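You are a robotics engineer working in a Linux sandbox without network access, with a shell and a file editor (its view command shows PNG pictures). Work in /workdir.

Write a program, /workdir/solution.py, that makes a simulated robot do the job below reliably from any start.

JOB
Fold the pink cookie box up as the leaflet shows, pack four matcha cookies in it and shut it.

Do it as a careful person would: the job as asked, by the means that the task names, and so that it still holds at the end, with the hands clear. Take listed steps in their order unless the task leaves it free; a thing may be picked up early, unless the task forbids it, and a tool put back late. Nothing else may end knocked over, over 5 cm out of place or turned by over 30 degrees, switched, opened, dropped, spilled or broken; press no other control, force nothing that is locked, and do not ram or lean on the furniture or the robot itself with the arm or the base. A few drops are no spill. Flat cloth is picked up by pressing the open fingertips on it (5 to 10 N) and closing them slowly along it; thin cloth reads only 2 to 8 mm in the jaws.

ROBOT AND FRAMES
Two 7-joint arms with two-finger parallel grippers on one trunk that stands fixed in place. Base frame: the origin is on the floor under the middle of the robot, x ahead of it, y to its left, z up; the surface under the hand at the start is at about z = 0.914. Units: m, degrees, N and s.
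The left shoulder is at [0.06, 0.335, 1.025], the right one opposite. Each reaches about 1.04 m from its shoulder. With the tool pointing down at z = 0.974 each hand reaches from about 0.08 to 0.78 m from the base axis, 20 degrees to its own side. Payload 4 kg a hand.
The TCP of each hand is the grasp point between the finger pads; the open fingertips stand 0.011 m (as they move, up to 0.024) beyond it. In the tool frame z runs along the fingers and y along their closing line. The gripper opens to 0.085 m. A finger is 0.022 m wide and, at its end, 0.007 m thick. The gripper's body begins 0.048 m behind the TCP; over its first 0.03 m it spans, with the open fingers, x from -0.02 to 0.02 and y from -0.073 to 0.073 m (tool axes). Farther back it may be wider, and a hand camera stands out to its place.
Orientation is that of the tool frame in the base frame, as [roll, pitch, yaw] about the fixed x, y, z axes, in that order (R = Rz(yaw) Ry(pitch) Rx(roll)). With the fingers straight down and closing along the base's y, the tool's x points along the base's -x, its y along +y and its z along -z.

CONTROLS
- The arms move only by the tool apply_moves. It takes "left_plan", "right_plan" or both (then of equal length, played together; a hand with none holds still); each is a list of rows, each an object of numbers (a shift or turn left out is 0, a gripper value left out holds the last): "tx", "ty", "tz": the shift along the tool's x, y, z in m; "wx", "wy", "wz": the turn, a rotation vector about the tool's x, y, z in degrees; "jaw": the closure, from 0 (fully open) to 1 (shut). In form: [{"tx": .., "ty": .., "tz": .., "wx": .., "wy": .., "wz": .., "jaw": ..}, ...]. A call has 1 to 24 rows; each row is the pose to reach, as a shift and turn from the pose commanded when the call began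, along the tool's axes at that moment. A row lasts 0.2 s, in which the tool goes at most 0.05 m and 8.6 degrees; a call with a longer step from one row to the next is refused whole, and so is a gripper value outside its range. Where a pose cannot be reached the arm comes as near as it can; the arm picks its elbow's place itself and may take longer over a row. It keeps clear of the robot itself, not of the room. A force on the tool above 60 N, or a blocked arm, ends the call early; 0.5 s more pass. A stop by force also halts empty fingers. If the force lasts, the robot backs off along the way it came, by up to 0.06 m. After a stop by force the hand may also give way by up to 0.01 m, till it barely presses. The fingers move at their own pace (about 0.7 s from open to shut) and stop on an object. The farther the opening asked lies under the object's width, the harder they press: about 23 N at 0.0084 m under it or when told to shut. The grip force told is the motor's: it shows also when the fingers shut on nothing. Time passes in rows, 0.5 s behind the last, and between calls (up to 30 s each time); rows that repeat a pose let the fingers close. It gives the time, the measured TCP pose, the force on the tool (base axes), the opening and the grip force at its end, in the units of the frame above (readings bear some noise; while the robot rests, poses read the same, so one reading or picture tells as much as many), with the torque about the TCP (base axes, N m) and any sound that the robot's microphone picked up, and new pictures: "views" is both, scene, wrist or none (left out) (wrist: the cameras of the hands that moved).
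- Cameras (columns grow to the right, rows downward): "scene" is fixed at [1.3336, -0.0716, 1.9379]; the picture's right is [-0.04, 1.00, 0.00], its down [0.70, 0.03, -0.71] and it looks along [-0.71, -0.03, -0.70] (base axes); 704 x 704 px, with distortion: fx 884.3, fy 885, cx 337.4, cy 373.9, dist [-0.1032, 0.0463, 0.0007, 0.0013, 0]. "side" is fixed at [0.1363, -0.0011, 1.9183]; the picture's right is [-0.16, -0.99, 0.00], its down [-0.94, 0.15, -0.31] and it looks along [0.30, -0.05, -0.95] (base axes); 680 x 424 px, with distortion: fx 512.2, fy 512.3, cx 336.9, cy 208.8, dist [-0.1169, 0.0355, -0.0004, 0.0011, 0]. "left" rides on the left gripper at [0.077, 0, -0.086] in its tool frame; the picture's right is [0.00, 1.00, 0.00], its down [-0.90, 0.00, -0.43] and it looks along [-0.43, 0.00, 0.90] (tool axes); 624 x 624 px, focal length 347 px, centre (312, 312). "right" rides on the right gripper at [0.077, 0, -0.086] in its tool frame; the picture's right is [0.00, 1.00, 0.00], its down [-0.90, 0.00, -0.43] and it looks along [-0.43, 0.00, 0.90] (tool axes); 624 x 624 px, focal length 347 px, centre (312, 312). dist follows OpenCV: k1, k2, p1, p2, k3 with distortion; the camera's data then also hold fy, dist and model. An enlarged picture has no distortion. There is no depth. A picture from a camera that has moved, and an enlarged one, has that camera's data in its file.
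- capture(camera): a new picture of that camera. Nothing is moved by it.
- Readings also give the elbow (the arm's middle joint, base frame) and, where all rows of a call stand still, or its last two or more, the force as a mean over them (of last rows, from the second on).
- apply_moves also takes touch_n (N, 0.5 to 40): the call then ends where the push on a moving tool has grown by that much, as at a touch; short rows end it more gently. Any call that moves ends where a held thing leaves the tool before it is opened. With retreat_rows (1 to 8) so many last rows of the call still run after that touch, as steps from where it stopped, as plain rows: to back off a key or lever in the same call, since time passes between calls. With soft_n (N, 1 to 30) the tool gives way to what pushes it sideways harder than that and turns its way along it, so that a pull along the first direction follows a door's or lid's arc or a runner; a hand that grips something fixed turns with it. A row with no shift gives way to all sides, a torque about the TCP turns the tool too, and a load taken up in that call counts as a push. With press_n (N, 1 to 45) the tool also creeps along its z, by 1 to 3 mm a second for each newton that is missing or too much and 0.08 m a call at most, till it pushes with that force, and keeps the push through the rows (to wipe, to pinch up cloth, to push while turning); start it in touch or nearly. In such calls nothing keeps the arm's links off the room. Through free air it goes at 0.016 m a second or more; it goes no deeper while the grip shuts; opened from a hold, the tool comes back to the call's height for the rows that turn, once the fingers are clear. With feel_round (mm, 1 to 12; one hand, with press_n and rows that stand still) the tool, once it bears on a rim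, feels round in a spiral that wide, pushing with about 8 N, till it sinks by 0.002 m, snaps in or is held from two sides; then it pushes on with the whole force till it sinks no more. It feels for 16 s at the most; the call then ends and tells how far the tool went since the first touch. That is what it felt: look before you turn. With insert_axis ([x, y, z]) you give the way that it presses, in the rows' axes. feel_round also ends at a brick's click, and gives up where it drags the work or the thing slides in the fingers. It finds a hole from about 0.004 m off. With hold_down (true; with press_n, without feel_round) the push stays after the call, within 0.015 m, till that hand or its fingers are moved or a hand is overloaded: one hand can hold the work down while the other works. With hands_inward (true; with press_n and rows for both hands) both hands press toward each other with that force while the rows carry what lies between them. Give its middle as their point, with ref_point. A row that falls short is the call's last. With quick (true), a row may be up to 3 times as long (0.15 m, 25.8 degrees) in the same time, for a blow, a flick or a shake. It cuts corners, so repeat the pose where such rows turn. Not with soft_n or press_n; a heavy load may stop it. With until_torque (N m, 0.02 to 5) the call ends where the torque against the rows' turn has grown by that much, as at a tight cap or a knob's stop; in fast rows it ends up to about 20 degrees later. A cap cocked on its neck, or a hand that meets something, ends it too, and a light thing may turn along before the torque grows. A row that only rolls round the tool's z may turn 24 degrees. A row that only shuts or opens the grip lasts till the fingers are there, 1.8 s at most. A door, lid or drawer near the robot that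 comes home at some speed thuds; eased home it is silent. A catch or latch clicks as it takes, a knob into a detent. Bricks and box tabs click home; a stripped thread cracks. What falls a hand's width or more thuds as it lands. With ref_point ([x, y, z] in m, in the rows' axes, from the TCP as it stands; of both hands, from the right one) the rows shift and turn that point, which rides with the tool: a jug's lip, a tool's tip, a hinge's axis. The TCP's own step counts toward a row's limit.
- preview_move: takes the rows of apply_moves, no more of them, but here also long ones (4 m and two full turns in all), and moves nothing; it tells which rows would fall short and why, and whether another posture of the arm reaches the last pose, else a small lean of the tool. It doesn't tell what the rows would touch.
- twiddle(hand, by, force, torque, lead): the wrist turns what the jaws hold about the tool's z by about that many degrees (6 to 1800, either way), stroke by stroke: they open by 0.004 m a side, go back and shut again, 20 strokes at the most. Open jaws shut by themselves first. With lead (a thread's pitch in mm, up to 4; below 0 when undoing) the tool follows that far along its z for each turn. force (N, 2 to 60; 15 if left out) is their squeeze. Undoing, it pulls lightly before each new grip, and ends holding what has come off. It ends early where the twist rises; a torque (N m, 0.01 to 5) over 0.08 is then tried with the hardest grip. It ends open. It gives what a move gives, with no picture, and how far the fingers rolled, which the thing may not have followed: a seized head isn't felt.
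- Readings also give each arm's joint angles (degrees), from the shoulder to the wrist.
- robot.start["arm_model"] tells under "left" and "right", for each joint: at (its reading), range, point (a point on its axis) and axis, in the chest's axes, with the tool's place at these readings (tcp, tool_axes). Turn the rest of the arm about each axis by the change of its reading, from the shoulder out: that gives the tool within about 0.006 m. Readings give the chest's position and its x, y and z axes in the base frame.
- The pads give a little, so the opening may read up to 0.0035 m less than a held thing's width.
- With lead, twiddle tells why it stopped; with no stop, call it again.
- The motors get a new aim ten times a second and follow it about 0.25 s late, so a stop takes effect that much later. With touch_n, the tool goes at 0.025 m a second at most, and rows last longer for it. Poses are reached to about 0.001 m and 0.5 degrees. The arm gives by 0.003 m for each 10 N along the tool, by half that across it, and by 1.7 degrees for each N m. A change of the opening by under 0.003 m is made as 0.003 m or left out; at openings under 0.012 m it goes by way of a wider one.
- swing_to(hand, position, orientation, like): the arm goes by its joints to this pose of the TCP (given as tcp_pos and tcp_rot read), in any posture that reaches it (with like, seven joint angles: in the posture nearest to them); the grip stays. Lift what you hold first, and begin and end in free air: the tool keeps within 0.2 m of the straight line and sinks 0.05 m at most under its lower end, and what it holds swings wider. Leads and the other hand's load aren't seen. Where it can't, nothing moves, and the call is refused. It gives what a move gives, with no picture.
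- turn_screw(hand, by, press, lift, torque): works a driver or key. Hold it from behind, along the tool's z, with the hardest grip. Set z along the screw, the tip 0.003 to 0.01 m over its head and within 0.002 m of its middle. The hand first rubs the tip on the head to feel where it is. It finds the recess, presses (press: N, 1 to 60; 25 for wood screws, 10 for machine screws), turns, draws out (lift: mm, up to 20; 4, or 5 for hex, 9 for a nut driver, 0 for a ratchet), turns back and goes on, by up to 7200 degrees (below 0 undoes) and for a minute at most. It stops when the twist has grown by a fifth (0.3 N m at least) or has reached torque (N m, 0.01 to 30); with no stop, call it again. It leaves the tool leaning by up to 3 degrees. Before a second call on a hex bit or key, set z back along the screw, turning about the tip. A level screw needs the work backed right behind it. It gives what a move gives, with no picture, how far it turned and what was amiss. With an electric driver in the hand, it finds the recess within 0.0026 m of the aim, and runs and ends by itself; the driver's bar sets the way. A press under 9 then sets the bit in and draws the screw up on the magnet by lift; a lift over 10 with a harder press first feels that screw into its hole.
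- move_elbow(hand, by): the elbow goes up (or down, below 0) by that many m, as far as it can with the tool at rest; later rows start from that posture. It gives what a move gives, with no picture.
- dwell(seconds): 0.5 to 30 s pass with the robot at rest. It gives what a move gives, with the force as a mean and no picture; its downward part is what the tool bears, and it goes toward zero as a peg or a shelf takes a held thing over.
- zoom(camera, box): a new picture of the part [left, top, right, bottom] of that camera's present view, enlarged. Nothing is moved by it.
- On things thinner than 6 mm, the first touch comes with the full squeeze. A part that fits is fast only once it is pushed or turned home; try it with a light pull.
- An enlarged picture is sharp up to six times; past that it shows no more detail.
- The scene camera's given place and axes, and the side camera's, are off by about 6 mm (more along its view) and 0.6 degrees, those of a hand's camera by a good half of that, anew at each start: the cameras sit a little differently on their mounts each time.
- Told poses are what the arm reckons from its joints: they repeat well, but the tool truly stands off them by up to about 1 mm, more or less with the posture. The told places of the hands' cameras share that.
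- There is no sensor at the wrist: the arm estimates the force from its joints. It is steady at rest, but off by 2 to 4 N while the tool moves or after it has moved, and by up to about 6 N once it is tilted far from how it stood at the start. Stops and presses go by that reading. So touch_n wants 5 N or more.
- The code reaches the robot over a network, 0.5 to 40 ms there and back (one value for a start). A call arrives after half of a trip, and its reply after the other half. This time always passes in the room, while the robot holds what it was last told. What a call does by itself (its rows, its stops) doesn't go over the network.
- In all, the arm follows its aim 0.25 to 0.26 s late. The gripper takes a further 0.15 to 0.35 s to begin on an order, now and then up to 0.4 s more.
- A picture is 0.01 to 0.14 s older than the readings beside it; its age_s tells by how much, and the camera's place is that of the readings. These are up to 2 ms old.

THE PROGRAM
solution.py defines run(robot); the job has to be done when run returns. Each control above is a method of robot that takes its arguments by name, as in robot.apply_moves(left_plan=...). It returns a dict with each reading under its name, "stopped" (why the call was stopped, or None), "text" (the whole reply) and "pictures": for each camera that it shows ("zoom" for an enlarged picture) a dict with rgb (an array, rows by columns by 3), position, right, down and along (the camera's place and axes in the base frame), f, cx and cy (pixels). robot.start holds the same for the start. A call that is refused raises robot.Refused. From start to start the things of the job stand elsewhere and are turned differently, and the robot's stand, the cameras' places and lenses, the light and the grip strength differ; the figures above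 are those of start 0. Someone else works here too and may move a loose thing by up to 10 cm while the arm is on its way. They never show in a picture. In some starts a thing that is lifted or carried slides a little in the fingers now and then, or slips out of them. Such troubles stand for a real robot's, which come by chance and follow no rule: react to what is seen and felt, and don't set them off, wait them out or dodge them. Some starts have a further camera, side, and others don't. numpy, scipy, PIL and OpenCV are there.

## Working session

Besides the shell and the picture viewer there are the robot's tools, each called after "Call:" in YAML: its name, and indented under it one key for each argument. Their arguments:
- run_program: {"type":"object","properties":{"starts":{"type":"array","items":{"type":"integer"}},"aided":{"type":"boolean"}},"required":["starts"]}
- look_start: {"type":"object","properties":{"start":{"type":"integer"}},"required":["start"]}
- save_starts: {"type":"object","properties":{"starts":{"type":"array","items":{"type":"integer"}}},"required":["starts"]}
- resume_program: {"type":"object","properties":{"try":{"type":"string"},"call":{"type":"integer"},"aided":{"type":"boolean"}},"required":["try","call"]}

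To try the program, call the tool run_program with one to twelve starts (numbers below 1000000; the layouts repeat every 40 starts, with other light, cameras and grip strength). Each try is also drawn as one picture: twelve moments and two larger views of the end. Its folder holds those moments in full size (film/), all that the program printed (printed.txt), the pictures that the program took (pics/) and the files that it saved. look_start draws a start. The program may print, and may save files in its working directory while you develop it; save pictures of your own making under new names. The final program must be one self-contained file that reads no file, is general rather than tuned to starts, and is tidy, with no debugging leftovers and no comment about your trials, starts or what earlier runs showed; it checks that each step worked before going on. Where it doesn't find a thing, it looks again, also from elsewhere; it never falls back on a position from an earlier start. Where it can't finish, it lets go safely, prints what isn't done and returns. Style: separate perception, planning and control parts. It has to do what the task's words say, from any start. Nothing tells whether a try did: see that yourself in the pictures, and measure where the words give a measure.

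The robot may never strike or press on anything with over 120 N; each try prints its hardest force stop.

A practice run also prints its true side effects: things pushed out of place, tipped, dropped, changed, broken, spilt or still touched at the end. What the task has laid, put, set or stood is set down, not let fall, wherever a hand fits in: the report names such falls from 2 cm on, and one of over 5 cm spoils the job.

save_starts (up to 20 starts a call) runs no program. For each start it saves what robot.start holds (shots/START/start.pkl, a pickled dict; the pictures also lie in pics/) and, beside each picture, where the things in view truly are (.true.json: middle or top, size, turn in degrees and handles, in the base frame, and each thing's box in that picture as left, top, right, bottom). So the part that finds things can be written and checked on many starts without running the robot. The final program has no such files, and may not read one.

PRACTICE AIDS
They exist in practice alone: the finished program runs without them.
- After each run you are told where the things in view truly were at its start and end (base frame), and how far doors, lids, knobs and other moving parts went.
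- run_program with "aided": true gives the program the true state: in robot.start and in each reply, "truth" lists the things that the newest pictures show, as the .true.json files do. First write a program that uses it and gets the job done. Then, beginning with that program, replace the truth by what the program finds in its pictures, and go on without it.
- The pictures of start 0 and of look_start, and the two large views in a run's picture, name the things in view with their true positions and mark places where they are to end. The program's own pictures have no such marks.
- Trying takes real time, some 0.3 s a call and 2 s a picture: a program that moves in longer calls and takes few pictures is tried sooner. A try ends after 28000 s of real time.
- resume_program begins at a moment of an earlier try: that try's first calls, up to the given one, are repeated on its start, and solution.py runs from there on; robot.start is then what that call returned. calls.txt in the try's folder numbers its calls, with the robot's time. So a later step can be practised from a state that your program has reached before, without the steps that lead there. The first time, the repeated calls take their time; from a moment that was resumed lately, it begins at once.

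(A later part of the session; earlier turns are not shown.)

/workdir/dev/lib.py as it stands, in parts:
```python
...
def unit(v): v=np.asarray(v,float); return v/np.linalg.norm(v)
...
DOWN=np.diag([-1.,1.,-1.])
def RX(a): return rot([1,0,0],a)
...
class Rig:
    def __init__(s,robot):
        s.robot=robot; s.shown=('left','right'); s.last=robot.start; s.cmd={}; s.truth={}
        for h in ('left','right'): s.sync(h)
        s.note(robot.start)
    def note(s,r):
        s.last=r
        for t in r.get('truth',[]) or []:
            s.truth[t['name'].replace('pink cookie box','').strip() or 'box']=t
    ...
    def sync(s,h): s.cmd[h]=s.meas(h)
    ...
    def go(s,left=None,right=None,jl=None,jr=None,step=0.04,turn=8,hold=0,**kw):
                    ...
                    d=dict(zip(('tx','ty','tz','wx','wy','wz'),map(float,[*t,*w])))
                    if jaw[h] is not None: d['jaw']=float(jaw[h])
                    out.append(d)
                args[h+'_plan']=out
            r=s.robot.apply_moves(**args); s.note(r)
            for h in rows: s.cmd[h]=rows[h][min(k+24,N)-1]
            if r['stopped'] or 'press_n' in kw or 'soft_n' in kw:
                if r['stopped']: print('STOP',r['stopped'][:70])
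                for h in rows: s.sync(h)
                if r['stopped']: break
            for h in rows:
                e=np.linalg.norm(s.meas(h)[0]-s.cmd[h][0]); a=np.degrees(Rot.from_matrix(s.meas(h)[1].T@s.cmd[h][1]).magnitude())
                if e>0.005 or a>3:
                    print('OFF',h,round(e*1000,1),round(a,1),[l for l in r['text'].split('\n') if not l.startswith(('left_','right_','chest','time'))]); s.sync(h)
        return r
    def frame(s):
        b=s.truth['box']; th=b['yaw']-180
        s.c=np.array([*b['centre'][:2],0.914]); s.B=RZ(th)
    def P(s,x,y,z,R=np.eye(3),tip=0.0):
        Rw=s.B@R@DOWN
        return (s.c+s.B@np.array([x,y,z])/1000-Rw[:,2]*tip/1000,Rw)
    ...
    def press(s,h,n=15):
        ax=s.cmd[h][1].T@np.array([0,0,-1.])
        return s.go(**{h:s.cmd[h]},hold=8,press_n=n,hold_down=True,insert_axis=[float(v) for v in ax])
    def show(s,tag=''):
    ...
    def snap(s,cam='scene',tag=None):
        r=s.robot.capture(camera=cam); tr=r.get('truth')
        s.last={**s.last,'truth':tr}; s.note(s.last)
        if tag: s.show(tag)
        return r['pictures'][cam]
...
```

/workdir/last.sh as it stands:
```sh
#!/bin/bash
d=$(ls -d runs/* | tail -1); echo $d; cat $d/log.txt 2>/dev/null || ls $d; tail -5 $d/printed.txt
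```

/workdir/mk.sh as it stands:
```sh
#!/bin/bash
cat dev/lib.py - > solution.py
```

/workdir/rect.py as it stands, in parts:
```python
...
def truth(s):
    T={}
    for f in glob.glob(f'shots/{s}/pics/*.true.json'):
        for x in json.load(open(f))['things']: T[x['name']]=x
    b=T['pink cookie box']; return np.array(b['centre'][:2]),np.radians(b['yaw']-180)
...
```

Call:
run_program:
  starts: [8]
  aided: true

```text
start 8: the program ran to its end; ended at 31 s after 29 calls; force stops 0; side effects: cookie box is still touched; picture: runs/008_start8/film.png
truly, at the start (base frame, m): pink cookie box middle [0.527, -0.097, 0.915], turned -173.0 degrees; matcha cookie middle [0.478, 0.173, 0.923], turned 11.0 degrees; pink cookie box inside top [0.527, -0.099, 0.917], turned -173.0 degrees; matcha cookie middle [0.656, 0.108, 0.923], turned 101.0 degrees; matcha cookie middle [0.575, 0.214, 0.923], turned 64.0 degrees; matcha cookie middle [0.464, 0.263, 0.923], turned -75.0 degrees; pink cookie box right side middle [0.426, -0.109, 0.915], turned to -0.0 degrees (shut 90.0, open 0.0); pink cookie box right back ear middle [0.438, -0.215, 0.915], turned to 0.0 degrees (shut 90.0, open 0.0); pink cookie box right front ear middle [0.414, -0.002, 0.915], turned to -0.0 degrees (shut 90.0, open 0.0); pink cookie box back wall middle [0.539, -0.203, 0.915], turned to -0.0 degrees (shut 90.0, open 0.0); pink cookie box front wall middle [0.515, 0.009, 0.915], turned to -0.0 degrees (shut 90.0, open 0.0); pink cookie box wall top middle [0.512, 0.037, 0.915], turned to -0.0 degrees (shut 90.0, open 0.0); pink cookie box left side middle [0.628, -0.086, 0.915], turned to -0.0 degrees (shut 90.0, open 0.0); pink cookie box inner wall middle [0.508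, 0.065, 0.915], turned to 0.0 degrees (shut 90.0, open 0.0); pink cookie box left back ear middle [0.64, -0.191, 0.915], turned to 0.0 degrees (shut 90.0, open 0.0); pink cookie box right lid wing middle [0.461, -0.318, 0.915], turned to 0.0 degrees (shut 90.0, open 0.0)
truly, at the end (base frame, m): pink cookie box middle [0.532, -0.098, 0.915], turned -173.0 degrees; matcha cookie middle [0.478, 0.173, 0.923], turned 11.0 degrees; pink cookie box inside top [0.532, -0.1, 0.917], turned -173.0 degrees; matcha cookie middle [0.656, 0.108, 0.923], turned 101.0 degrees; matcha cookie middle [0.575, 0.214, 0.923], turned 64.0 degrees; matcha cookie middle [0.464, 0.263, 0.923], turned -75.0 degrees; pink cookie box right side middle [0.431, -0.11, 0.915], turned to -0.0 degrees (shut 90.0, open 0.0); pink cookie box left side middle [0.633, -0.086, 0.915], turned to 0.1 degrees (shut 90.0, open 0.0); pink cookie box left front ear middle [0.62, 0.021, 0.916], turned to 0.0 degrees (shut 90.0, open 0.0); pink cookie box front wall middle [0.52, 0.008, 0.916], turned to 0.0 degrees (shut 90.0, open 0.0); pink cookie box right front ear middle [0.419, -0.003, 0.916], turned to 0.0 degrees (shut 90.0, open 0.0); pink cookie box right back ear middle [0.444, -0.216, 0.916], turned to 0.0 degrees (shut 90.0, open 0.0); pink cookie box wall top middle [0.516, 0.036, 0.916], turned to -0.0 degrees (shut 90.0, open 0.0); pink cookie box inner wall middle [0.513, 0.064, 0.916], turned to -0.0 degrees (shut 90.0, open 0.0); pink cookie box left back ear middle [0.646, -0.192, 0.916], turned to 0.0 degrees (shut 90.0, open 0.0); pink cookie box back wall middle [0.545, -0.204, 0.915], turned to 0.1 degrees (shut 90.0, open 0.0)
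truly, parts that move: pink cookie box right side turns from 90 (shut) to 0 (open) degrees: -0 at the start, -0 to 8.8 on the way, -0 at the end; pink cookie box right back ear turns from 90 (shut) to 0 (open) degrees: 0 at the start, 0 to 0 on the way, 0 at the end; pink cookie box right front ear turns from 90 (shut) to 0 (open) degrees: -0 at the start, -0 to -0 on the way, 0 at the end; pink cookie box back wall turns from 90 (shut) to 0 (open) degrees: -0 at the start, -0 to 0.1 on the way, 0.1 at the end; pink cookie box front wall turns from 90 (shut) to 0 (open) degrees: -0 at the start, -0 to -0 on the way, 0 at the end; pink cookie box wall top turns from 90 (shut) to 0 (open) degrees: -0 at the start, -0 to -0 on the way, -0 at the end; pink cookie box left side turns from 90 (shut) to 0 (open) degrees: -0 at the start, -0 to 0.1 on the way, 0.1 at the end; pink cookie box inner wall turns from 90 (shut) to 0 (open) degrees: 0 at the start, 0 to 0 on the way, -0 at the end
```

```bash
cd /workdir; ./last.sh
```

```text
runs/008_start8
hold t=6.4 R [-120.3    0.2   15.5] F[ 0.4 -0.6  0.5] o42.5
     box[0 0 1] y-173 t0
TRIAL 70 -3 6 -0.3
down t=9.4 R [-97.2   0.4  -5.3] F[1.2 0.3 1. ] o70.4
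     box[ 0 -1  1] y-173 t0
pre t=11.5 R [-86.7   0.7  -3.8] F[-1.9  0.3  5.1] o71.1
     box[ 0 -1  1] y-173 t0
a1.5 t=12.7 R [-86.5   0.6  -3.6] F[-0.5  0.8  4. ] o71.1
     box[ 0 -1  1] y-173 t0
a3 t=13.8 R [-85.9   0.7  -3.3] F[ 1.2 -0.   2.1] o70.4
     box[ 0 -1  1] y-173 t0
a6 t=15.1 R [-85.2   0.2  -1.2] F[1.4 0.2 0.9] o70.4
     box[ 0 -1  1] y-173 t0
a15 t=16.9 R [-83.7   0.4   5.6] F[ 0.9 -0.6  0.3] o70.4
     box[ 0 -1  1] y-173 t0
TRIAL 70 -3 10 -0.3
down t=21.2 R [-96.6   0.2  -6.1] F[ 0.9 -0.6  0.2] o70.4
     box[ 1 -1  1] y-174 t0
OFF right 6.2 0.9 ["right joints allow a turn about the tool's z of: [300.0, -170.0]"]
pre t=24.2 R [-87.6  -0.9  -7.2] F[-11.4  -1.7   1.9] o72.4
     box[ 2 -1  1] y-173 t0
STOP stopped in row 4 (right hand): the held thing left the tool; the comma
a1.5 t=25.8 R [-85.7  -1.2  -6.6] F[-3.2 -0.7  0.5] o70.7
     box[ 5 -2  1] y-173 t0
a3 t=27.3 R [-85.   -1.1  -6.3] F[-8.  -3.  -0.8] o71.7
     box[ 5 -2  1] y-173 t0
a6 t=28.7 R [-84.9  -0.9  -4.6] F[-8.3 -3.1 -1.1] o71.7
     box[ 5 -2  1] y-173 t0 rs=2
OFF right 5.6 0.5 ["right joints allow a turn about the tool's z of: [300.0, -170.0]"]
a15 t=30.4 R [-84.3  -1.2   1. ] F[-8.1 -0.6 -2.1] o71.7
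     box[ 5 -2  1] y-173 t0 rs=8
OFF right 6.4 0.6 ["right joints allow a turn about the tool's z of: [300.0, -170.0]"]
```

```bash
cd /workdir; sed -i "s/if e>0.005 or a>3:/if e>0.012 or a>5:/" dev/lib.py; ./mk.sh <<'EOF'
def run(robot):
    g=Rig(robot); g.frame()
    LR=RX(-20)
    g.go(left=g.P(60,120,120,LR),right=g.P(-140,0,100),jr=1,jl=1)
    g.go(left=g.P(60,20,8,LR,24),right=g.P(-145,0,5,tip=24))
    g.press('left',30); g.show('hold')
    z0=-1.0
    g.go(right=g.P(-142,0,z0,tip=24),step=.002); g.show('down')
    def at(a,pre): 
        Rr=50-pre; a=np.radians(a); return g.P(-76.5-Rr*np.cos(a)-11,0,z0+Rr*np.sin(a),tip=24)
    g.go(right=at(0,6),step=.002,hold=2); g.snap('right','pre')
    for a in (3,6,12,20,30):
        g.go(right=at(a,6),step=.002,hold=2); g.snap('right','a%g'%a)
    g.go(right=g.P(-145,0,25,tip=24),step=.005); g.snap('right','rel')
EOF
```

```text
(no output)
```

Call:
run_program:
  starts: [8]
  aided: true

```text
start 8: the program ran to its end; ended at 20 s after 18 calls; force stops 0; side effects: cookie box is still touched; picture: runs/009_start8/film.png
truly, at the start (base frame, m): pink cookie box middle [0.527, -0.097, 0.915], turned -173.0 degrees; matcha cookie middle [0.478, 0.173, 0.923], turned 11.0 degrees; pink cookie box inside top [0.527, -0.099, 0.917], turned -173.0 degrees; matcha cookie middle [0.656, 0.108, 0.923], turned 101.0 degrees; matcha cookie middle [0.575, 0.214, 0.923], turned 64.0 degrees; matcha cookie middle [0.464, 0.263, 0.923], turned -75.0 degrees; pink cookie box right side middle [0.426, -0.109, 0.915], turned to -0.0 degrees (shut 90.0, open 0.0); pink cookie box right back ear middle [0.438, -0.215, 0.915], turned to 0.0 degrees (shut 90.0, open 0.0); pink cookie box right front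 ear middle [0.414, -0.002, 0.915], turned to -0.0 degrees (shut 90.0, open 0.0); pink cookie box back wall middle [0.539, -0.203, 0.915], turned to -0.0 degrees (shut 90.0, open 0.0); pink cookie box front wall middle [0.515, 0.009, 0.915], turned to -0.0 degrees (shut 90.0, open 0.0); pink cookie box wall top middle [0.512, 0.037, 0.915], turned to -0.0 degrees (shut 90.0, open 0.0); pink cookie box left side middle [0.628, -0.086, 0.915], turned to -0.0 degrees (shut 90.0, open 0.0); pink cookie box inner wall middle [0.508, 0.065, 0.915], turned to 0.0 degrees (shut 90.0, open 0.0); pink cookie box left back ear middle [0.64, -0.191, 0.915], turned to 0.0 degrees (shut 90.0, open 0.0); pink cookie box right lid wing middle [0.461, -0.318, 0.915], turned to 0.0 degrees (shut 90.0, open 0.0)
truly, at the end (base frame, m): pink cookie box middle [0.53, -0.098, 0.915], turned -173.0 degrees; matcha cookie middle [0.478, 0.173, 0.923], turned 11.0 degrees; pink cookie box inside top [0.53, -0.1, 0.917], turned -173.0 degrees; matcha cookie middle [0.656, 0.108, 0.923], turned 101.0 degrees; matcha cookie middle [0.575, 0.214, 0.923], turned 64.0 degrees; matcha cookie middle [0.464, 0.263, 0.923], turned -75.0 degrees; pink cookie box left side middle [0.631, -0.087, 0.916], turned to 0.1 degrees (shut 90.0, open 0.0); pink cookie box right side middle [0.429, -0.11, 0.917], turned to 2.5 degrees (shut 90.0, open 0.0); pink cookie box left front ear middle [0.618, 0.02, 0.916], turned to 0.0 degrees (shut 90.0, open 0.0); pink cookie box front wall middle [0.517, 0.008, 0.916], turned to 0.0 degrees (shut 90.0, open 0.0); pink cookie box wall top middle [0.514, 0.036, 0.916], turned to -0.0 degrees (shut 90.0, open 0.0); pink cookie box right front ear middle [0.416,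 -0.004, 0.917], turned to -0.0 degrees (shut 90.0, open 0.0); pink cookie box right back ear middle [0.441, -0.216, 0.917], turned to 0.0 degrees (shut 90.0, open 0.0); pink cookie box left back ear middle [0.643, -0.192, 0.916], turned to 0.1 degrees (shut 90.0, open 0.0); pink cookie box inner wall middle [0.511, 0.064, 0.916], turned to -0.0 degrees (shut 90.0, open 0.0); pink cookie box back wall middle [0.542, -0.205, 0.915], turned to 0.1 degrees (shut 90.0, open 0.0)
truly, parts that move: pink cookie box right side turns from 90 (shut) to 0 (open) degrees: -0 at the start, -0 to 12.1 on the way, 2.5 at the end; pink cookie box right back ear turns from 90 (shut) to 0 (open) degrees: 0 at the start, 0 to 0 on the way, 0 at the end; pink cookie box right front ear turns from 90 (shut) to 0 (open) degrees: -0 at the start, -0 to -0 on the way, -0 at the end; pink cookie box back wall turns from 90 (shut) to 0 (open) degrees: -0 at the start, -0 to 0.1 on the way, 0.1 at the end; pink cookie box front wall turns from 90 (shut) to 0 (open) degrees: -0 at the start, -0 to -0 on the way, 0 at the end; pink cookie box wall top turns from 90 (shut) to 0 (open) degrees: -0 at the start, -0 to -0 on the way, -0 at the end; pink cookie box left side turns from 90 (shut) to 0 (open) degrees: -0 at the start, -0 to 0.1 on the way, 0.1 at the end; pink cookie box inner wall turns from 90 (shut) to 0 (open) degrees: 0 at the start, 0 to 0 on the way, -0 at the end
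```

```bash
cd /workdir; ./last.sh
```

```text
runs/009_start8
hold t=6.5 L [60.7 20.3  3. ] F[-4.7  6.9 30.7] o0.0 R [-145.7    0.     5.7] F[ 0.3 -0.2  0.5] o0.0
     box[ 0 -1  1] y-173 t0
down t=8.6 L [60.8 20.3  3. ] F[-4.4  6.6 30.6] o0.0 R [-142.4    0.    -0.2] F[-0.2  0.   2.4] o0.0
     box[ 0 -1  1] y-173 t0
pre t=10.7 L [60.9 20.2  3. ] F[-3.6  6.  30.2] o0.0 R [-136.8   -0.1   -0.2] F[-10.3  -0.4   6. ] o0.0
     box[ 1 -1  1] y-173 t0
a3 t=12.1 L [61.2 20.1  3. ] F[-3.3  5.7 30.1] o0.0 R [-136.6   -0.3   -0.1] F[-9.1 -1.2  1.8] o0.0
     box[ 1 -1  1] y-173 t0
a6 t=13.4 L [61.3 19.7  3. ] F[-2.9  5.4 30. ] o0.0 R [-136.3   -0.5    0.9] F[-8.6 -1.  -0.4] o0.0
     box[ 1 -1  1] y-173 t0 rs=1
a12 t=14.9 L [61.7 19.6  3. ] F[-2.2  4.9 29.8] o0.0 R [-135.6   -0.8    4.8] F[-8.9 -1.4 -1.3] o0.0
     box[ 2 -1  1] y-173 t0 rs=5
a20 t=16.6 L [62.  19.6  3. ] F[-1.9  4.7 29.7] o0.0 R [-134.6   -0.8   10.5] F[-8.  -2.3 -2.6] o0.0
     box[ 2 -1  2] y-173 t0 rs=12
a30 t=18.4 L [62.6 19.3  3. ] F[-1.3  4.1 29.8] o0.0 R [-125.1   -0.2   20.5] F[ 0.1 -0.4 -0.8] o0.0
     box[ 3 -1  1] y-173 t0 rs=2
rel t=19.7 L [62.7 19.3  3. ] F[-1.3  4.1 29.8] o0.0 R [-145.5    0.2   24.4] F[ 0.5 -0.7  0.8] o0.0
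     box[ 3 -1  1] y-173 t0 rs=2
```

```bash
cd /workdir; ./mk.sh <<'EOF'
def run(robot):
    g=Rig(robot); g.frame(); g.shown=('right',)
    def at(a,pre,ov): 
        a=np.radians(a)
        if a<np.pi/2: return g.P(-76.5-(50-pre)*np.cos(a)-1.5*np.sin(a)-11,0,50*np.sin(a)-ov,tip=24)
        r=50-ov
        return g.P(-76.5-r*np.cos(a)-1.5*np.sin(a)-11,0,1.5+r*np.sin(a)-1.5*np.cos(a),tip=24)
    g.go(right=g.P(-142,0,0,tip=24),step=.004)
    g.go(right=at(2,6,1.5),step=.002); g.snap('right','pre')
    g.go(right=[at(a,6,1.5) for a in range(4,22,2)],step=.002); g.snap('right','a20')
    g.go(right=[at(a,6,1.5) for a in range(22,32,2)],step=.002); g.snap('right','a30')
    g.go(right=at(30,-15,8),step=.005); g.snap('right','rel')
    rest=g.truth['right side']['now']
    for A in (45,60,90,120,150,170):
        g.go(right=at(min(rest,80),-12,10),step=.005)
        g.go(right=[at(a,4,10) for a in np.linspace(rest,A,10)],step=.004,hold=1); g.snap('right','A%d'%A)
        g.go(right=[at(a,0,10) for a in np.linspace(A,max(A-60,5),6)],step=.006); g.snap('right','rel')
        rest=g.truth['right side']['now']
    r=robot.dwell(seconds=10); g.snap('right','10s')
EOF
```

```text
(no output)
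```

Call:
resume_program:
  try: "009_start8"
  call: 18
  aided: true

```text
start 8: the program ran to its end; ended at 92 s after 42 calls; force stops 0; side effects: cookie box is still touched; cookie box right side is still touched; picture: runs/010_start8/film.png
truly, at the start (base frame, m): pink cookie box middle [0.527, -0.097, 0.915], turned -173.0 degrees; matcha cookie middle [0.478, 0.173, 0.923], turned 11.0 degrees; pink cookie box inside top [0.527, -0.099, 0.917], turned -173.0 degrees; matcha cookie middle [0.656, 0.108, 0.923], turned 101.0 degrees; matcha cookie middle [0.575, 0.214, 0.923], turned 64.0 degrees; matcha cookie middle [0.464, 0.263, 0.923], turned -75.0 degrees; pink cookie box right side middle [0.426, -0.109, 0.915], turned to -0.0 degrees (shut 90.0, open 0.0); pink cookie box right back ear middle [0.438, -0.215, 0.915], turned to 0.0 degrees (shut 90.0, open 0.0); pink cookie box right front ear middle [0.414, -0.002, 0.915], turned to -0.0 degrees (shut 90.0, open 0.0); pink cookie box back wall middle [0.539, -0.203, 0.915], turned to -0.0 degrees (shut 90.0, open 0.0); pink cookie box front wall middle [0.515, 0.009, 0.915], turned to -0.0 degrees (shut 90.0, open 0.0); pink cookie box wall top middle [0.512, 0.037, 0.915], turned to -0.0 degrees (shut 90.0, open 0.0); pink cookie box left side middle [0.628, -0.086, 0.915], turned to -0.0 degrees (shut 90.0, open 0.0); pink cookie box inner wall middle [0.508, 0.065, 0.915], turned to 0.0 degrees (shut 90.0, open 0.0); pink cookie box left back ear middle [0.64, -0.191, 0.915], turned to 0.0 degrees (shut 90.0, open 0.0); pink cookie box right lid wing middle [0.461, -0.318, 0.915], turned to 0.0 degrees (shut 90.0, open 0.0)
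truly, at the end (base frame, m): pink cookie box middle [0.532, -0.099, 0.915], turned -173.0 degrees; matcha cookie middle [0.478, 0.173, 0.923], turned 11.0 degrees; pink cookie box inside top [0.532, -0.101, 0.917], turned -173.0 degrees; matcha cookie middle [0.656, 0.108, 0.923], turned 101.0 degrees; matcha cookie middle [0.575, 0.214, 0.923], turned 64.0 degrees; matcha cookie middle [0.464, 0.263, 0.923], turned -75.0 degrees; pink cookie box right side middle [0.463, -0.108, 0.939], turned to 108.1 degrees (shut 90.0, open 0.0); pink cookie box left side middle [0.632, -0.087, 0.916], turned to 0.2 degrees (shut 90.0, open 0.0); pink cookie box left front ear middle [0.619, 0.02, 0.916], turned to 0.0 degrees (shut 90.0, open 0.0); pink cookie box front wall middle [0.518, 0.007, 0.916], turned to 0.1 degrees (shut 90.0, open 0.0); pink cookie box right front ear middle [0.436, -0.008, 0.944], turned to -32.9 degrees (shut 90.0, open 0.0); pink cookie box right back ear middle [0.461, -0.211, 0.944], turned to -32.9 degrees (shut 90.0, open 0.0); pink cookie box wall top middle [0.515, 0.035, 0.916], turned to -0.0 degrees (shut 90.0, open 0.0); pink cookie box left back ear middle [0.645, -0.192, 0.916], turned to 0.1 degrees (shut 90.0, open 0.0); pink cookie box back wall middle [0.545, -0.205, 0.916], turned to 0.1 degrees (shut 90.0, open 0.0); pink cookie box inner wall middle [0.511, 0.062, 0.916], turned to -0.0 degrees (shut 90.0, open 0.0)
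truly, parts that move: pink cookie box right side turns from 90 (shut) to 0 (open) degrees: -0 at the start, -0 to 155.3 on the way, 108.1 at the end; pink cookie box right back ear turns from 90 (shut) to 0 (open) degrees: 0 at the start, -55.6 to 0 on the way, -32.9 at the end; pink cookie box right front ear turns from 90 (shut) to 0 (open) degrees: -0 at the start, -55.6 to -0 on the way, -32.9 at the end; pink cookie box back wall turns from 90 (shut) to 0 (open) degrees: -0 at the start, -0 to 0.1 on the way, 0.1 at the end; pink cookie box front wall turns from 90 (shut) to 0 (open) degrees: -0 at the start, -0 to 0.1 on the way, 0.1 at the end; pink cookie box wall top turns from 90 (shut) to 0 (open) degrees: -0 at the start, -0 to -0 on the way, -0 at the end; pink cookie box left side turns from 90 (shut) to 0 (open) degrees: -0 at the start, -0 to 0.2 on the way, 0.2 at the end; pink cookie box inner wall turns from 90 (shut) to 0 (open) degrees: 0 at the start, 0 to 0 on the way, -0 at the end
```

```bash
cd /workdir; ./last.sh
```

```text
runs/010_start8
pre t=23.3 R [-137.6   -0.5    0. ] F[-9.4  0.5  1.3] o0.0
     box[ 0 -1  1] y-173 t0 rs=2
a20 t=25.7 R [-135.2   -0.8   13.9] F[-8.7 -1.1 -1.1] o0.0
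     box[ 0 -1  1] y-173 t0 rs=18
a30 t=27.2 R [-131.5   -1.1   21.9] F[-8.5 -1.  -0.1] o0.0
     box[ 1 -1  1] y-173 t0 rs=28
rel t=28.5 R [-143.8   -0.    18.1] F[ 1.5 -1.3  0.4] o0.0
     box[ 1 -1  1] y-173 t0 rs=8
A45 t=33.2 R [-124.7   -0.4   25. ] F[-9.6 -0.1  3.4] o0.0
     box[ 1 -1  1] y-173 t0 rs=41
rel t=35.9 R [-135.9   -0.2   -0.5] F[-0.8 -2.6 11.3] o0.0
     box[ 1 -1  1] y-173 t0 rs=12
A60 t=42.1 R [-114.4   -0.4   32.9] F[-4.3 -1.5 -0.1] o0.0
     box[ 1 -1  1] y-173 t0 rs=57
rel t=44.9 R [-135.6   -0.2   -0.4] F[ 1.3 -2.  10.1] o0.0
     box[ 1 -1  1] y-173 t0 rs=26
A90 t=51.3 R [-90.   -0.6  41.3] F[-2.5  0.1  0.3] o0.0
     box[ 1 -1  1] y-173 t0 rs=87
rel t=54.1 R [-131.2   -0.7   15.1] F[-0.2 -0.2  0.3] o0.0
     box[ 1 -1  1] y-173 t0 rs=43
A120 t=59.9 R [-68.9   0.   37.2] F[-2.7 -1.2  0.2] o0.0
     box[ 1 -1  1] y-173 t0 rs=117
rel t=62.7 R [-113.3   -0.7   33.7] F[ 0.5 -0.8  0.3] o0.0
     box[ 1 -1  1] y-173 t0 rs=59
A150 t=69.6 R [-55.3  -0.2  26.6] F[-6.6 -1.4  7.7] o0.0
     box[ 1 -1  1] y-173 t0 rbe=-16 rfe=-16 rs=142
rel t=72.3 R [-88.5  -0.3  42. ] F[ 0.1 -2.2  0.6] o0.0
     box[ 1 -1  1] y-173 t0 rbe=-2 rfe=-2 rs=89
A170 t=78.4 R [-49.5  -0.2  19.1] F[-7.8 -3.7 15.5] o0.0
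     box[ 1 -1  1] y-173 t0 rbe=-55 rfe=-55 rs=155
rel t=81.1 R [-75.2  -0.1  40.2] F[ 1.4 -0.6  0. ] o0.0
     box[ 1 -1  1] y-173 t0 rbe=-32 rfe=-32 rs=108
10s t=81.1 R [-75.2  -0.1  40.2] F[ 1.4 -0.6  0. ] o0.0
     box[ 2 -1  1] y-173 t0 rbe=-32 rfe=-32 rs=108
```

```bash
cd /workdir; ./mk.sh <<'EOF'
def run(robot):
    g=Rig(robot); g.frame(); g.shown=('right',)
    def at(a,pre,ov): 
        a=np.radians(a)
        if a<np.pi/2: return g.P(-76.5-(50-pre)*np.cos(a)-1.5*np.sin(a)-11,0,50*np.sin(a)-ov,tip=24)
        r=50-ov
        return g.P(-76.5-r*np.cos(a)-1.5*np.sin(a)-11,0,1.5+r*np.sin(a)-1.5*np.cos(a),tip=24)
    g.go(right=g.P(-142,0,0,tip=24),step=.004)
    g.go(right=at(2,6,1.5),step=.002)
    g.go(right=[at(a,6,1.5) for a in range(4,32,2)],step=.002)
    g.go(right=at(30,-15,8),step=.005); rest=10
    for A,T in ((90,0),(90,0),(90,25),(120,0),(120,25),(132,0),(145,0),(160,0),(175,0),(185,0)):
        g.go(right=at(min(rest,80),-12,10),step=.005)
        g.go(right=[at(a,4,10) for a in np.linspace(rest,A,10)],step=.008,hold=1)
        if T: g.note(robot.dwell(seconds=T))
        g.snap('right','A%d T%d'%(A,T))
        g.go(right=[at(a,0,6) for a in np.linspace(A,90,4)]+[g.P(-140,0,30,tip=24)],step=.01); g.snap('right','rel')
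        rest=g.truth['right side']['now']
    r=robot.dwell(seconds=25); g.snap('right','25s')
EOF
```

```text
(no output)
```

Call:
resume_program:
  try: "009_start8"
  call: 18
  aided: true

```text
start 8: the program ran to its end; ended at 179 s after 58 calls; force stops 0; side effects: cookie box is still touched; picture: runs/011_start8/film.png
truly, at the start (base frame, m): pink cookie box middle [0.527, -0.097, 0.915], turned -173.0 degrees; matcha cookie middle [0.478, 0.173, 0.923], turned 11.0 degrees; pink cookie box inside top [0.527, -0.099, 0.917], turned -173.0 degrees; matcha cookie middle [0.656, 0.108, 0.923], turned 101.0 degrees; matcha cookie middle [0.575, 0.214, 0.923], turned 64.0 degrees; matcha cookie middle [0.464, 0.263, 0.923], turned -75.0 degrees; pink cookie box right side middle [0.426, -0.109, 0.915], turned to -0.0 degrees (shut 90.0, open 0.0); pink cookie box right back ear middle [0.438, -0.215, 0.915], turned to 0.0 degrees (shut 90.0, open 0.0); pink cookie box right front ear middle [0.414, -0.002, 0.915], turned to -0.0 degrees (shut 90.0, open 0.0); pink cookie box back wall middle [0.539, -0.203, 0.915], turned to -0.0 degrees (shut 90.0, open 0.0); pink cookie box front wall middle [0.515, 0.009, 0.915], turned to -0.0 degrees (shut 90.0, open 0.0); pink cookie box wall top middle [0.512, 0.037, 0.915], turned to -0.0 degrees (shut 90.0, open 0.0); pink cookie box left side middle [0.628, -0.086, 0.915], turned to -0.0 degrees (shut 90.0, open 0.0); pink cookie box inner wall middle [0.508, 0.065, 0.915], turned to 0.0 degrees (shut 90.0, open 0.0); pink cookie box left back ear middle [0.64, -0.191, 0.915], turned to 0.0 degrees (shut 90.0, open 0.0); pink cookie box right lid wing middle [0.461, -0.318, 0.915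], turned to 0.0 degrees (shut 90.0, open 0.0)
truly, at the end (base frame, m): pink cookie box middle [0.532, -0.1, 0.915], turned -173.0 degrees; matcha cookie middle [0.478, 0.173, 0.923], turned 11.0 degrees; pink cookie box inside top [0.532, -0.101, 0.917], turned -173.0 degrees; matcha cookie middle [0.656, 0.108, 0.923], turned 101.0 degrees; matcha cookie middle [0.575, 0.214, 0.923], turned 64.0 degrees; matcha cookie middle [0.464, 0.263, 0.923], turned -75.0 degrees; pink cookie box left side middle [0.633, -0.087, 0.916], turned to 0.2 degrees (shut 90.0, open 0.0); pink cookie box right side middle [0.457, -0.109, 0.941], turned to 91.9 degrees (shut 90.0, open 0.0); pink cookie box left front ear middle [0.619, 0.019, 0.916], turned to 0.1 degrees (shut 90.0, open 0.0); pink cookie box front wall middle [0.519, 0.006, 0.916], turned to 0.1 degrees (shut 90.0, open 0.0); pink cookie box right front ear middle [0.426, -0.012, 0.941], turned to -40.4 degrees (shut 90.0, open 0.0); pink cookie box right back ear middle [0.451, -0.21, 0.941], turned to -40.4 degrees (shut 90.0, open 0.0); pink cookie box wall top middle [0.515, 0.034, 0.916], turned to -0.0 degrees (shut 90.0, open 0.0); pink cookie box left back ear middle [0.645, -0.193, 0.916], turned to 0.1 degrees (shut 90.0, open 0.0); pink cookie box inner wall middle [0.512, 0.062, 0.916], turned to -0.0 degrees (shut 90.0, open 0.0); pink cookie box back wall middle [0.545, -0.206, 0.916], turned to 0.2 degrees (shut 90.0, open 0.0)
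truly, parts that move: pink cookie box right side turns from 90 (shut) to 0 (open) degrees: -0 at the start, -0 to 161.7 on the way, 91.9 at the end; pink cookie box right back ear turns from 90 (shut) to 0 (open) degrees: 0 at the start, -78.8 to 0 on the way, -40.4 at the end; pink cookie box right front ear turns from 90 (shut) to 0 (open) degrees: -0 at the start, -78.9 to -0 on the way, -40.4 at the end; pink cookie box back wall turns from 90 (shut) to 0 (open) degrees: -0 at the start, -0 to 0.2 on the way, 0.2 at the end; pink cookie box front wall turns from 90 (shut) to 0 (open) degrees: -0 at the start, -0 to 0.1 on the way, 0.1 at the end; pink cookie box wall top turns from 90 (shut) to 0 (open) degrees: -0 at the start, -0 to -0 on the way, -0 at the end; pink cookie box left side turns from 90 (shut) to 0 (open) degrees: -0 at the start, -0 to 0.2 on the way, 0.2 at the end; pink cookie box inner wall turns from 90 (shut) to 0 (open) degrees: 0 at the start, 0 to 0 on the way, -0 at the end
```

```bash
cd /workdir; ./last.sh | paste - - | sed 's/o0.0//; s/y-173 t0//'
```

```text
runs/011_start8	A90 T0 t=32.2 R [-89.9   0.3  41.4] F[-2.1 -0.5  1.1] 
     box[ 1 -1  1]  rs=88	rel t=34.7 R [-139.8   -0.3   30.8] F[ 2.5 -0.8  0.3] 
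     box[ 1 -1  1]  rs=44	A90 T0 t=38.6 R [-89.3   0.3  40.8] F[-3.2 -0.2 -1.6] 
     box[ 1 -1  1]  rs=88	rel t=41.1 R [-139.5   -0.5   29.9] F[ 1.  -0.3  0.8] 
     box[ 1 -1  1]  rs=47	A90 T25 t=70.7 R [-89.3  -0.5  41.2] F[-1.  -0.3 -1. ] 
     box[ 1 -1  1]  rs=88	rel t=73.2 R [-139.5   -0.1   30.8] F[ 1.   0.1 -0.1] 
     box[ 1 -1  1]  rs=51	A120 T0 t=77.2 R [-69.6  -0.2  37. ] F[-4.6 -1.3 -0.1] 
     box[ 1 -1  1]  rs=117	rel t=79.8 R [-139.5   -0.    30.5] F[ 1.3 -1.8 -0.2] 
     box[ 1 -2  1]  rs=59	A120 T25 t=109.5 R [-68.6  -0.9  37.4] F[-2.6 -0.9 -0.6] 
     box[ 1 -2  1]  rs=118	rel t=112.1 R [-139.4   -0.    30.1] F[ 0.9 -0.7  1.1] 
     box[ 1 -2  1]  rs=69	A132 T0 t=116.7 R [-61.5  -0.2  33.5] F[-1.2 -0.9  4.3] 
     box[ 1 -2  1]  rs=129	rel t=119.8 R [-139.8   -0.2   30. ] F[ 1.  -1.1  0.3] 
     box[ 1 -2  1]  rs=72	A145 T0 t=124.5 R [-56.7  -0.5  28.7] F[-4.5 -1.8  6.4] 
     box[ 1 -2  1]  rbe=-7 rfe=-7 rs=138	rel t=127.6 R [-139.3   -0.4   30.9] F[ 1.3  0.1 -0.4] 
     box[ 1 -2  1]  rbe=-1 rfe=-1 rs=76	A160 T0 t=132.5 R [-53.3  -0.2  24.2] F[-10.5  -3.5  14.8] 
     box[ 2 -2  1]  rbe=-24 rfe=-24 rs=146	rel t=135.6 R [-140.1    0.1   30.6] F[ 1.  -1.4 -0.2] 
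     box[ 2 -2  1]  rbe=-11 rfe=-11 rs=80	A175 T0 t=140.8 R [-48.5  -0.   15.6] F[-6.2 -0.8 17.5] 
     box[ 2 -2  1]  rbe=-70 rfe=-70 rs=159	rel t=144.6 R [-139.9   -0.3   30.6] F[-0.1 -0.3  0.4] 
     box[ 2 -2  1]  rbe=-35 rfe=-35 rs=86	OFF right 14.6 0.8 ["right joints allow a turn about the tool's z of: [360.0, -70.0]"]
A185 T0 t=150.0 R [-48.3  -0.3  14.1] F[-9.6 -5.6 26.5] 	     box[ 2 -2  1]  rbe=-78 rfe=-78 rs=161
OFF right 13.5 0.7 ["right joints allow a turn about the tool's z of: [360.0, -90.0]"]	rel t=154.0 R [-138.4   -0.1   16.6] F[ 0.9 -0.8 -0.1] 
     box[ 2 -2  1]  rbe=-40 rfe=-40 rs=91	25s t=154.0 R [-138.4   -0.1   16.6] F[ 0.9 -0.8 -0.1] 
     box[ 2 -2  1]  rbe=-40 rfe=-40 rs=91	
```

```bash
cd /workdir
python3 - <<'EOF'
s=open('dev/lib.py').read()
s=s.replace("s.robot=robot; s.shown","s.robot=robot; s.lost=set(); s.shown")
s=s.replace("""                for h in rows: s.sync(h)
                if r['stopped']: break""","""                for h in rows: s.sync(h); s.lost.add(h)
                if r['stopped']: break""")
s+='''
def free(g,h,dz=25):
    p,R=g.cmd[h]; g.go(**{h:(p+[0,0,dz/1000],R)},step=.02); g.sync(h)
def state(g,tag):
    g.snap('left'); a=g.last['truth']; g.snap('right'); b=g.last['truth']; g.snap('scene'); c=g.last['truth']
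    g.last['truth']=list({t['name']:t for t in a+b+c}.values()); g.show(tag)
def lift(g,h,hinge,out,L,R,half=11,pre=6,upto=130,dwell=15,shift=None):
    """hinge: xy point on crease; out: unit xy from crease to edge"""
    hinge=np.array(hinge,float); out=np.array(out,float)
    def pt(d,z,sh=0): q=hinge+out*(d+half)+sh; return g.P(q[0],q[1],z,R,24)
    def at(a,pre,ov):
        sh=0 if shift is None else np.array(shift)*np.clip((a-50)/50,0,1)
        a=np.radians(a)
        if a<np.pi/2: return pt((L-pre)*np.cos(a)+1.5*np.sin(a),L*np.sin(a)-ov,sh)
        r=L-ov
        return pt(r*np.cos(a)+1.5*np.sin(a),1.5+r*np.sin(a)-1.5*np.cos(a),sh)
    g.go(**{h:pt(L+6,6)}); g.go(**{h:pt(L+5,-1)},step=.003)
    g.go(**{h:at(0,pre,1)},step=.002); g.show('pre')
    g.go(**{h:[at(a,pre,1) for a in np.linspace(0,np.degrees(14/L),7)]},step=.003); g.snap(h,'s1')
    g.go(**{h:[pt(L+4,10),pt(L+4,-.5),at(0,pre,0.5)]},step=.004)
    g.go(**{h:[at(a,pre,1.5) for a in range(2,34,2)]},step=.003); g.snap(h,'s2')
    g.go(**{h:[at(32,-6,4),at(25,-6,10)]},step=.005)
    if upto:
        g.go(**{h:[at(a,4,10) for a in np.linspace(25,upto,16)]},step=.008)
        if dwell: g.note(g.robot.dwell(seconds=dwell))
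        g.snap(h,'top')
        g.go(**{h:[at(a,0,8) for a in np.linspace(upto,60,6)]+[pt(L,60)]},step=.01)
def ear(g,h,sx,sy,side,upto,R,ztip=18,r=42,dwell=5):
    s=np.radians(side); up=np.array([sx*np.cos(s),0,np.sin(s)]); inw=np.array([-sx*np.sin(s),0,np.cos(s)]); al=np.array([0,sy,0.])
    H=np.array([sx*76.5,sy*78.3,1.5]); Rt=R@DOWN
    F=np.array([[x,y,-z] for x in(-11,11) for y in (-7,7) for z in range(0,38,2)])@Rt.T
    def at(a,gap=0):
        a=np.radians(a); u=al*np.cos(a)+inw*np.sin(a); n=-al*np.sin(a)+inw*np.cos(a)
        p=H+u*r; p=p+up*(ztip+max(0,u[2]*r*0.7)-p[2])/up[2]; nh=unit([n[0],n[1],0])
        Q=F+p-H; k=(Q@up<50); p=p-nh*((Q[k]@n).max()+1.5+gap)/(nh@n)
        return p
    p=at(0,8); g.go(**{h:[g.P(p[0],p[1],75,R,24),g.P(*p,R,24)]})
    g.go(**{h:[g.P(*at(a),R,24) for a in np.linspace(0,upto,20)]},step=.01)
    if dwell: g.note(g.robot.dwell(seconds=dwell))
    g.snap(h,'eartop')
    p=at(80); g.go(**{h:[g.P(*at(a),R,24) for a in np.linspace(upto,80,6)]+[g.P(p[0],p[1],80,R,24)]},step=.02)
'''
open('dev/lib.py','w').write(s)
EOF
./mk.sh <<'EOF'
def run(robot):
    g=Rig(robot); g.frame(); g.shown=('right',)
    LR=RX(-20); I=np.eye(3)
    g.go(left=g.P(20,120,120,LR),right=g.P(-140,0,100),jr=1,jl=1)
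    g.go(left=g.P(10,30,8,LR,24))
    g.press('left',30); g.show('hold')
    lift(g,'right',(-76.5,0),(-1,0),50,I,upto=136,shift=(0,-45),dwell=20); state(g,'near')
    g.go(right=[g.P(-120,-100,75,I,24),g.P(140,-100,75,I,24),g.P(143,-30,75,I,24)])
    g.frame()
    lift(g,'right',(76.5,-20),(1,0),50,I,upto=136,shift=(0,-35),dwell=20); state(g,'far')
    g.frame()
    ear(g,'right',1,-1,75,160,I); g.go(right=g.P(0,-120,80,I,24))
    ear(g,'right',-1,-1,75,160,I); state(g,'backears')
EOF
```

```text
(no output)
```

Call:
run_program:
  starts: [8]
  aided: true

```text
start 8: the program ran to its end; ended at 124 s after 50 calls; force stops 0; side effects: cookie box is still touched; picture: runs/012_start8/film.png
truly, at the start (base frame, m): pink cookie box middle [0.527, -0.097, 0.915], turned -173.0 degrees; matcha cookie middle [0.478, 0.173, 0.923], turned 11.0 degrees; pink cookie box inside top [0.527, -0.099, 0.917], turned -173.0 degrees; matcha cookie middle [0.656, 0.108, 0.923], turned 101.0 degrees; matcha cookie middle [0.575, 0.214, 0.923], turned 64.0 degrees; matcha cookie middle [0.464, 0.263, 0.923], turned -75.0 degrees; pink cookie box right side middle [0.426, -0.109, 0.915], turned to -0.0 degrees (shut 90.0, open 0.0); pink cookie box right back ear middle [0.438, -0.215, 0.915], turned to 0.0 degrees (shut 90.0, open 0.0); pink cookie box right front ear middle [0.414, -0.002, 0.915], turned to -0.0 degrees (shut 90.0, open 0.0); pink cookie box back wall middle [0.539, -0.203, 0.915], turned to -0.0 degrees (shut 90.0, open 0.0); pink cookie box front wall middle [0.515, 0.009, 0.915], turned to -0.0 degrees (shut 90.0, open 0.0); pink cookie box wall top middle [0.512, 0.037, 0.915], turned to -0.0 degrees (shut 90.0, open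 0.0); pink cookie box left side middle [0.628, -0.086, 0.915], turned to -0.0 degrees (shut 90.0, open 0.0); pink cookie box inner wall middle [0.508, 0.065, 0.915], turned to 0.0 degrees (shut 90.0, open 0.0); pink cookie box left back ear middle [0.64, -0.191, 0.915], turned to 0.0 degrees (shut 90.0, open 0.0); pink cookie box right lid wing middle [0.461, -0.318, 0.915], turned to 0.0 degrees (shut 90.0, open 0.0)
truly, at the end (base frame, m): pink cookie box middle [0.529, -0.1, 0.915], turned -174.0 degrees; matcha cookie middle [0.478, 0.173, 0.923], turned 11.0 degrees; pink cookie box inside top [0.529, -0.102, 0.917], turned -174.0 degrees; matcha cookie middle [0.656, 0.108, 0.923], turned 101.0 degrees; matcha cookie middle [0.575, 0.214, 0.923], turned 64.0 degrees; matcha cookie middle [0.464, 0.263, 0.923], turned -75.0 degrees; pink cookie box front wall middle [0.517, 0.006, 0.916], turned to 0.1 degrees (shut 90.0, open 0.0); pink cookie box wall top middle [0.514, 0.035, 0.916], turned to -0.0 degrees (shut 90.0, open 0.0); pink cookie box left side middle [0.63, -0.089, 0.916], turned to 0.1 degrees (shut 90.0, open 0.0); pink cookie box back wall middle [0.54, -0.206, 0.915], turned to 0.0 degrees (shut 90.0, open 0.0); pink cookie box left front ear middle [0.618, 0.018, 0.916], turned to 0.0 degrees (shut 90.0, open 0.0); pink cookie box right back ear middle [0.439, -0.217, 0.916], turned to 0.0 degrees (shut 90.0, open 0.0); pink cookie box right side middle [0.428, -0.111, 0.916], turned to 0.0 degrees (shut 90.0, open 0.0); pink cookie box inner wall middle [0.511, 0.062, 0.916], turned to -0.0 degrees (shut 90.0, open 0.0); pink cookie box right front ear middle [0.416, -0.004, 0.916], turned to 0.0 degrees (shut 90.0, open 0.0); pink cookie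 box lid middle [0.552, -0.307, 0.916], turned to -0.0 degrees (shut 90.0, open 0.0)
truly, parts that move: pink cookie box right side turns from 90 (shut) to 0 (open) degrees: -0 at the start, -0 to 11.8 on the way, 0 at the end; pink cookie box right back ear turns from 90 (shut) to 0 (open) degrees: 0 at the start, 0 to 0 on the way, 0 at the end; pink cookie box right front ear turns from 90 (shut) to 0 (open) degrees: -0 at the start, -0 to -0 on the way, 0 at the end; pink cookie box back wall turns from 90 (shut) to 0 (open) degrees: -0 at the start, -0 to -0 on the way, 0 at the end; pink cookie box front wall turns from 90 (shut) to 0 (open) degrees: -0 at the start, -0 to 0.1 on the way, 0.1 at the end; pink cookie box wall top turns from 90 (shut) to 0 (open) degrees: -0 at the start, -0 to -0 on the way, -0 at the end; pink cookie box left side turns from 90 (shut) to 0 (open) degrees: -0 at the start, -0 to 14.3 on the way, 0.1 at the end; pink cookie box inner wall turns from 90 (shut) to 0 (open) degrees: 0 at the start, 0 to 0 on the way, -0 at the end
```

```bash
cd /workdir; ./last.sh | sed 's/o0.0//; s/ t0//'
```

```text
runs/012_start8
hold t=5.8 R [-140.9    0.2   76.4] F[0.9 0.3 0.7] 
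     box[ 0 -1  1] y-173
pre t=10.3 R [-137.    -0.1   -0.3] F[-9.7 -0.4  6.3] 
     box[ 0 -1  1] y-173
s1 t=12.2 R [-135.1   -0.8    9.8] F[-7.9 -1.9 -1.1] 
     box[ 1 -1  1] y-173 rs=11
s2 t=18.2 R [-125.5    0.1   24.6] F[ 0.1 -0.4 -0.7] 
     box[ 2 -1  1] y-173
top t=45.6 R [-59.4 -45.   30.1] F[ 1.5 -0.5  0. ] 
     box[ 2 -2  1] y-173
near t=49.1 R [-137.1    0.6   60.1] F[0.5 0.  0.9] 
     box[ 2 -2  1] y-173
pre t=57.4 R [136.9 -20.3   0. ] F[12.5  0.6  0. ] 
     box[0 0 1] y-173 ls=0
s1 t=59.3 R [135.  -20.7  12.1] F[11.1  0.  -2.6] 
     box[0 0 1] y-174 ls=14
s2 t=65.3 R [125.3 -19.1  25.3] F[ 1.2 -0.6 -0.5] 
     box[-1  0  1] y-174
top t=91.5 R [ 59.9 -54.3  30.5] F[ 1.1 -0.2 -0.2] 
     box[ 0 -1  1] y-174
far t=95.0 R [137.4 -19.   59.5] F[ 0.3 -0.4 -0.1] 
     box[ 0 -1  1] y-174
eartop t=106.6 R [ 53.1 -43.5  20.3] F[0.  0.  0.1] 
     box[0 0 1] y-174
eartop t=121.4 R [-53.4 -43.4  20.7] F[-0.  -0.4  1.1] 
     box[0 0 1] y-174
backears t=123.7 R [-42.3 -96.7  79.8] F[ 0.6 -0.7 -0.2] 
     box[0 0 1] y-174
```

```bash
cd /workdir; python3 - <<'EOF'
s=open('dev/lib.py').read()
a=s.index("    g.go(**{h:pt(L+6,6)}); g.go"); b=s.index("    g.go(**{h:[at(32,-6,4)")
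s=s[:a]+'''    g.go(**{h:pt(L+6,6)})
    for k in range(4):
        g.go(**{h:[pt(L+5,6),pt(L+5,-.7)]},step=.004)
        g.go(**{h:at(0,pre,.7)},step=.003); g.show('pre')
        g.go(**{h:[at(a,pre,.7) for a in range(2,34,2)]},step=.003); g.snap(h,'stroke')
        F=g.B.T@np.array(g.last[h+'_force'])
        if F[:2]@out>4: break
        g.go(**{h:pt(L+5,25)})
'''+s[b:]
s=s.replace("g.go(**{h:[at(32,-6,4),at(25,-6,10)]},step=.005)","g.go(**{h:[at(32,-16,.7),at(25,-10,10)]},step=.005)")
open('dev/lib.py','w').write(s)
t=open('solution.py').read()
open('solution.py','w').write(s+t[t.index('def run(robot)'):])
EOF
```

```text
(no output)
```

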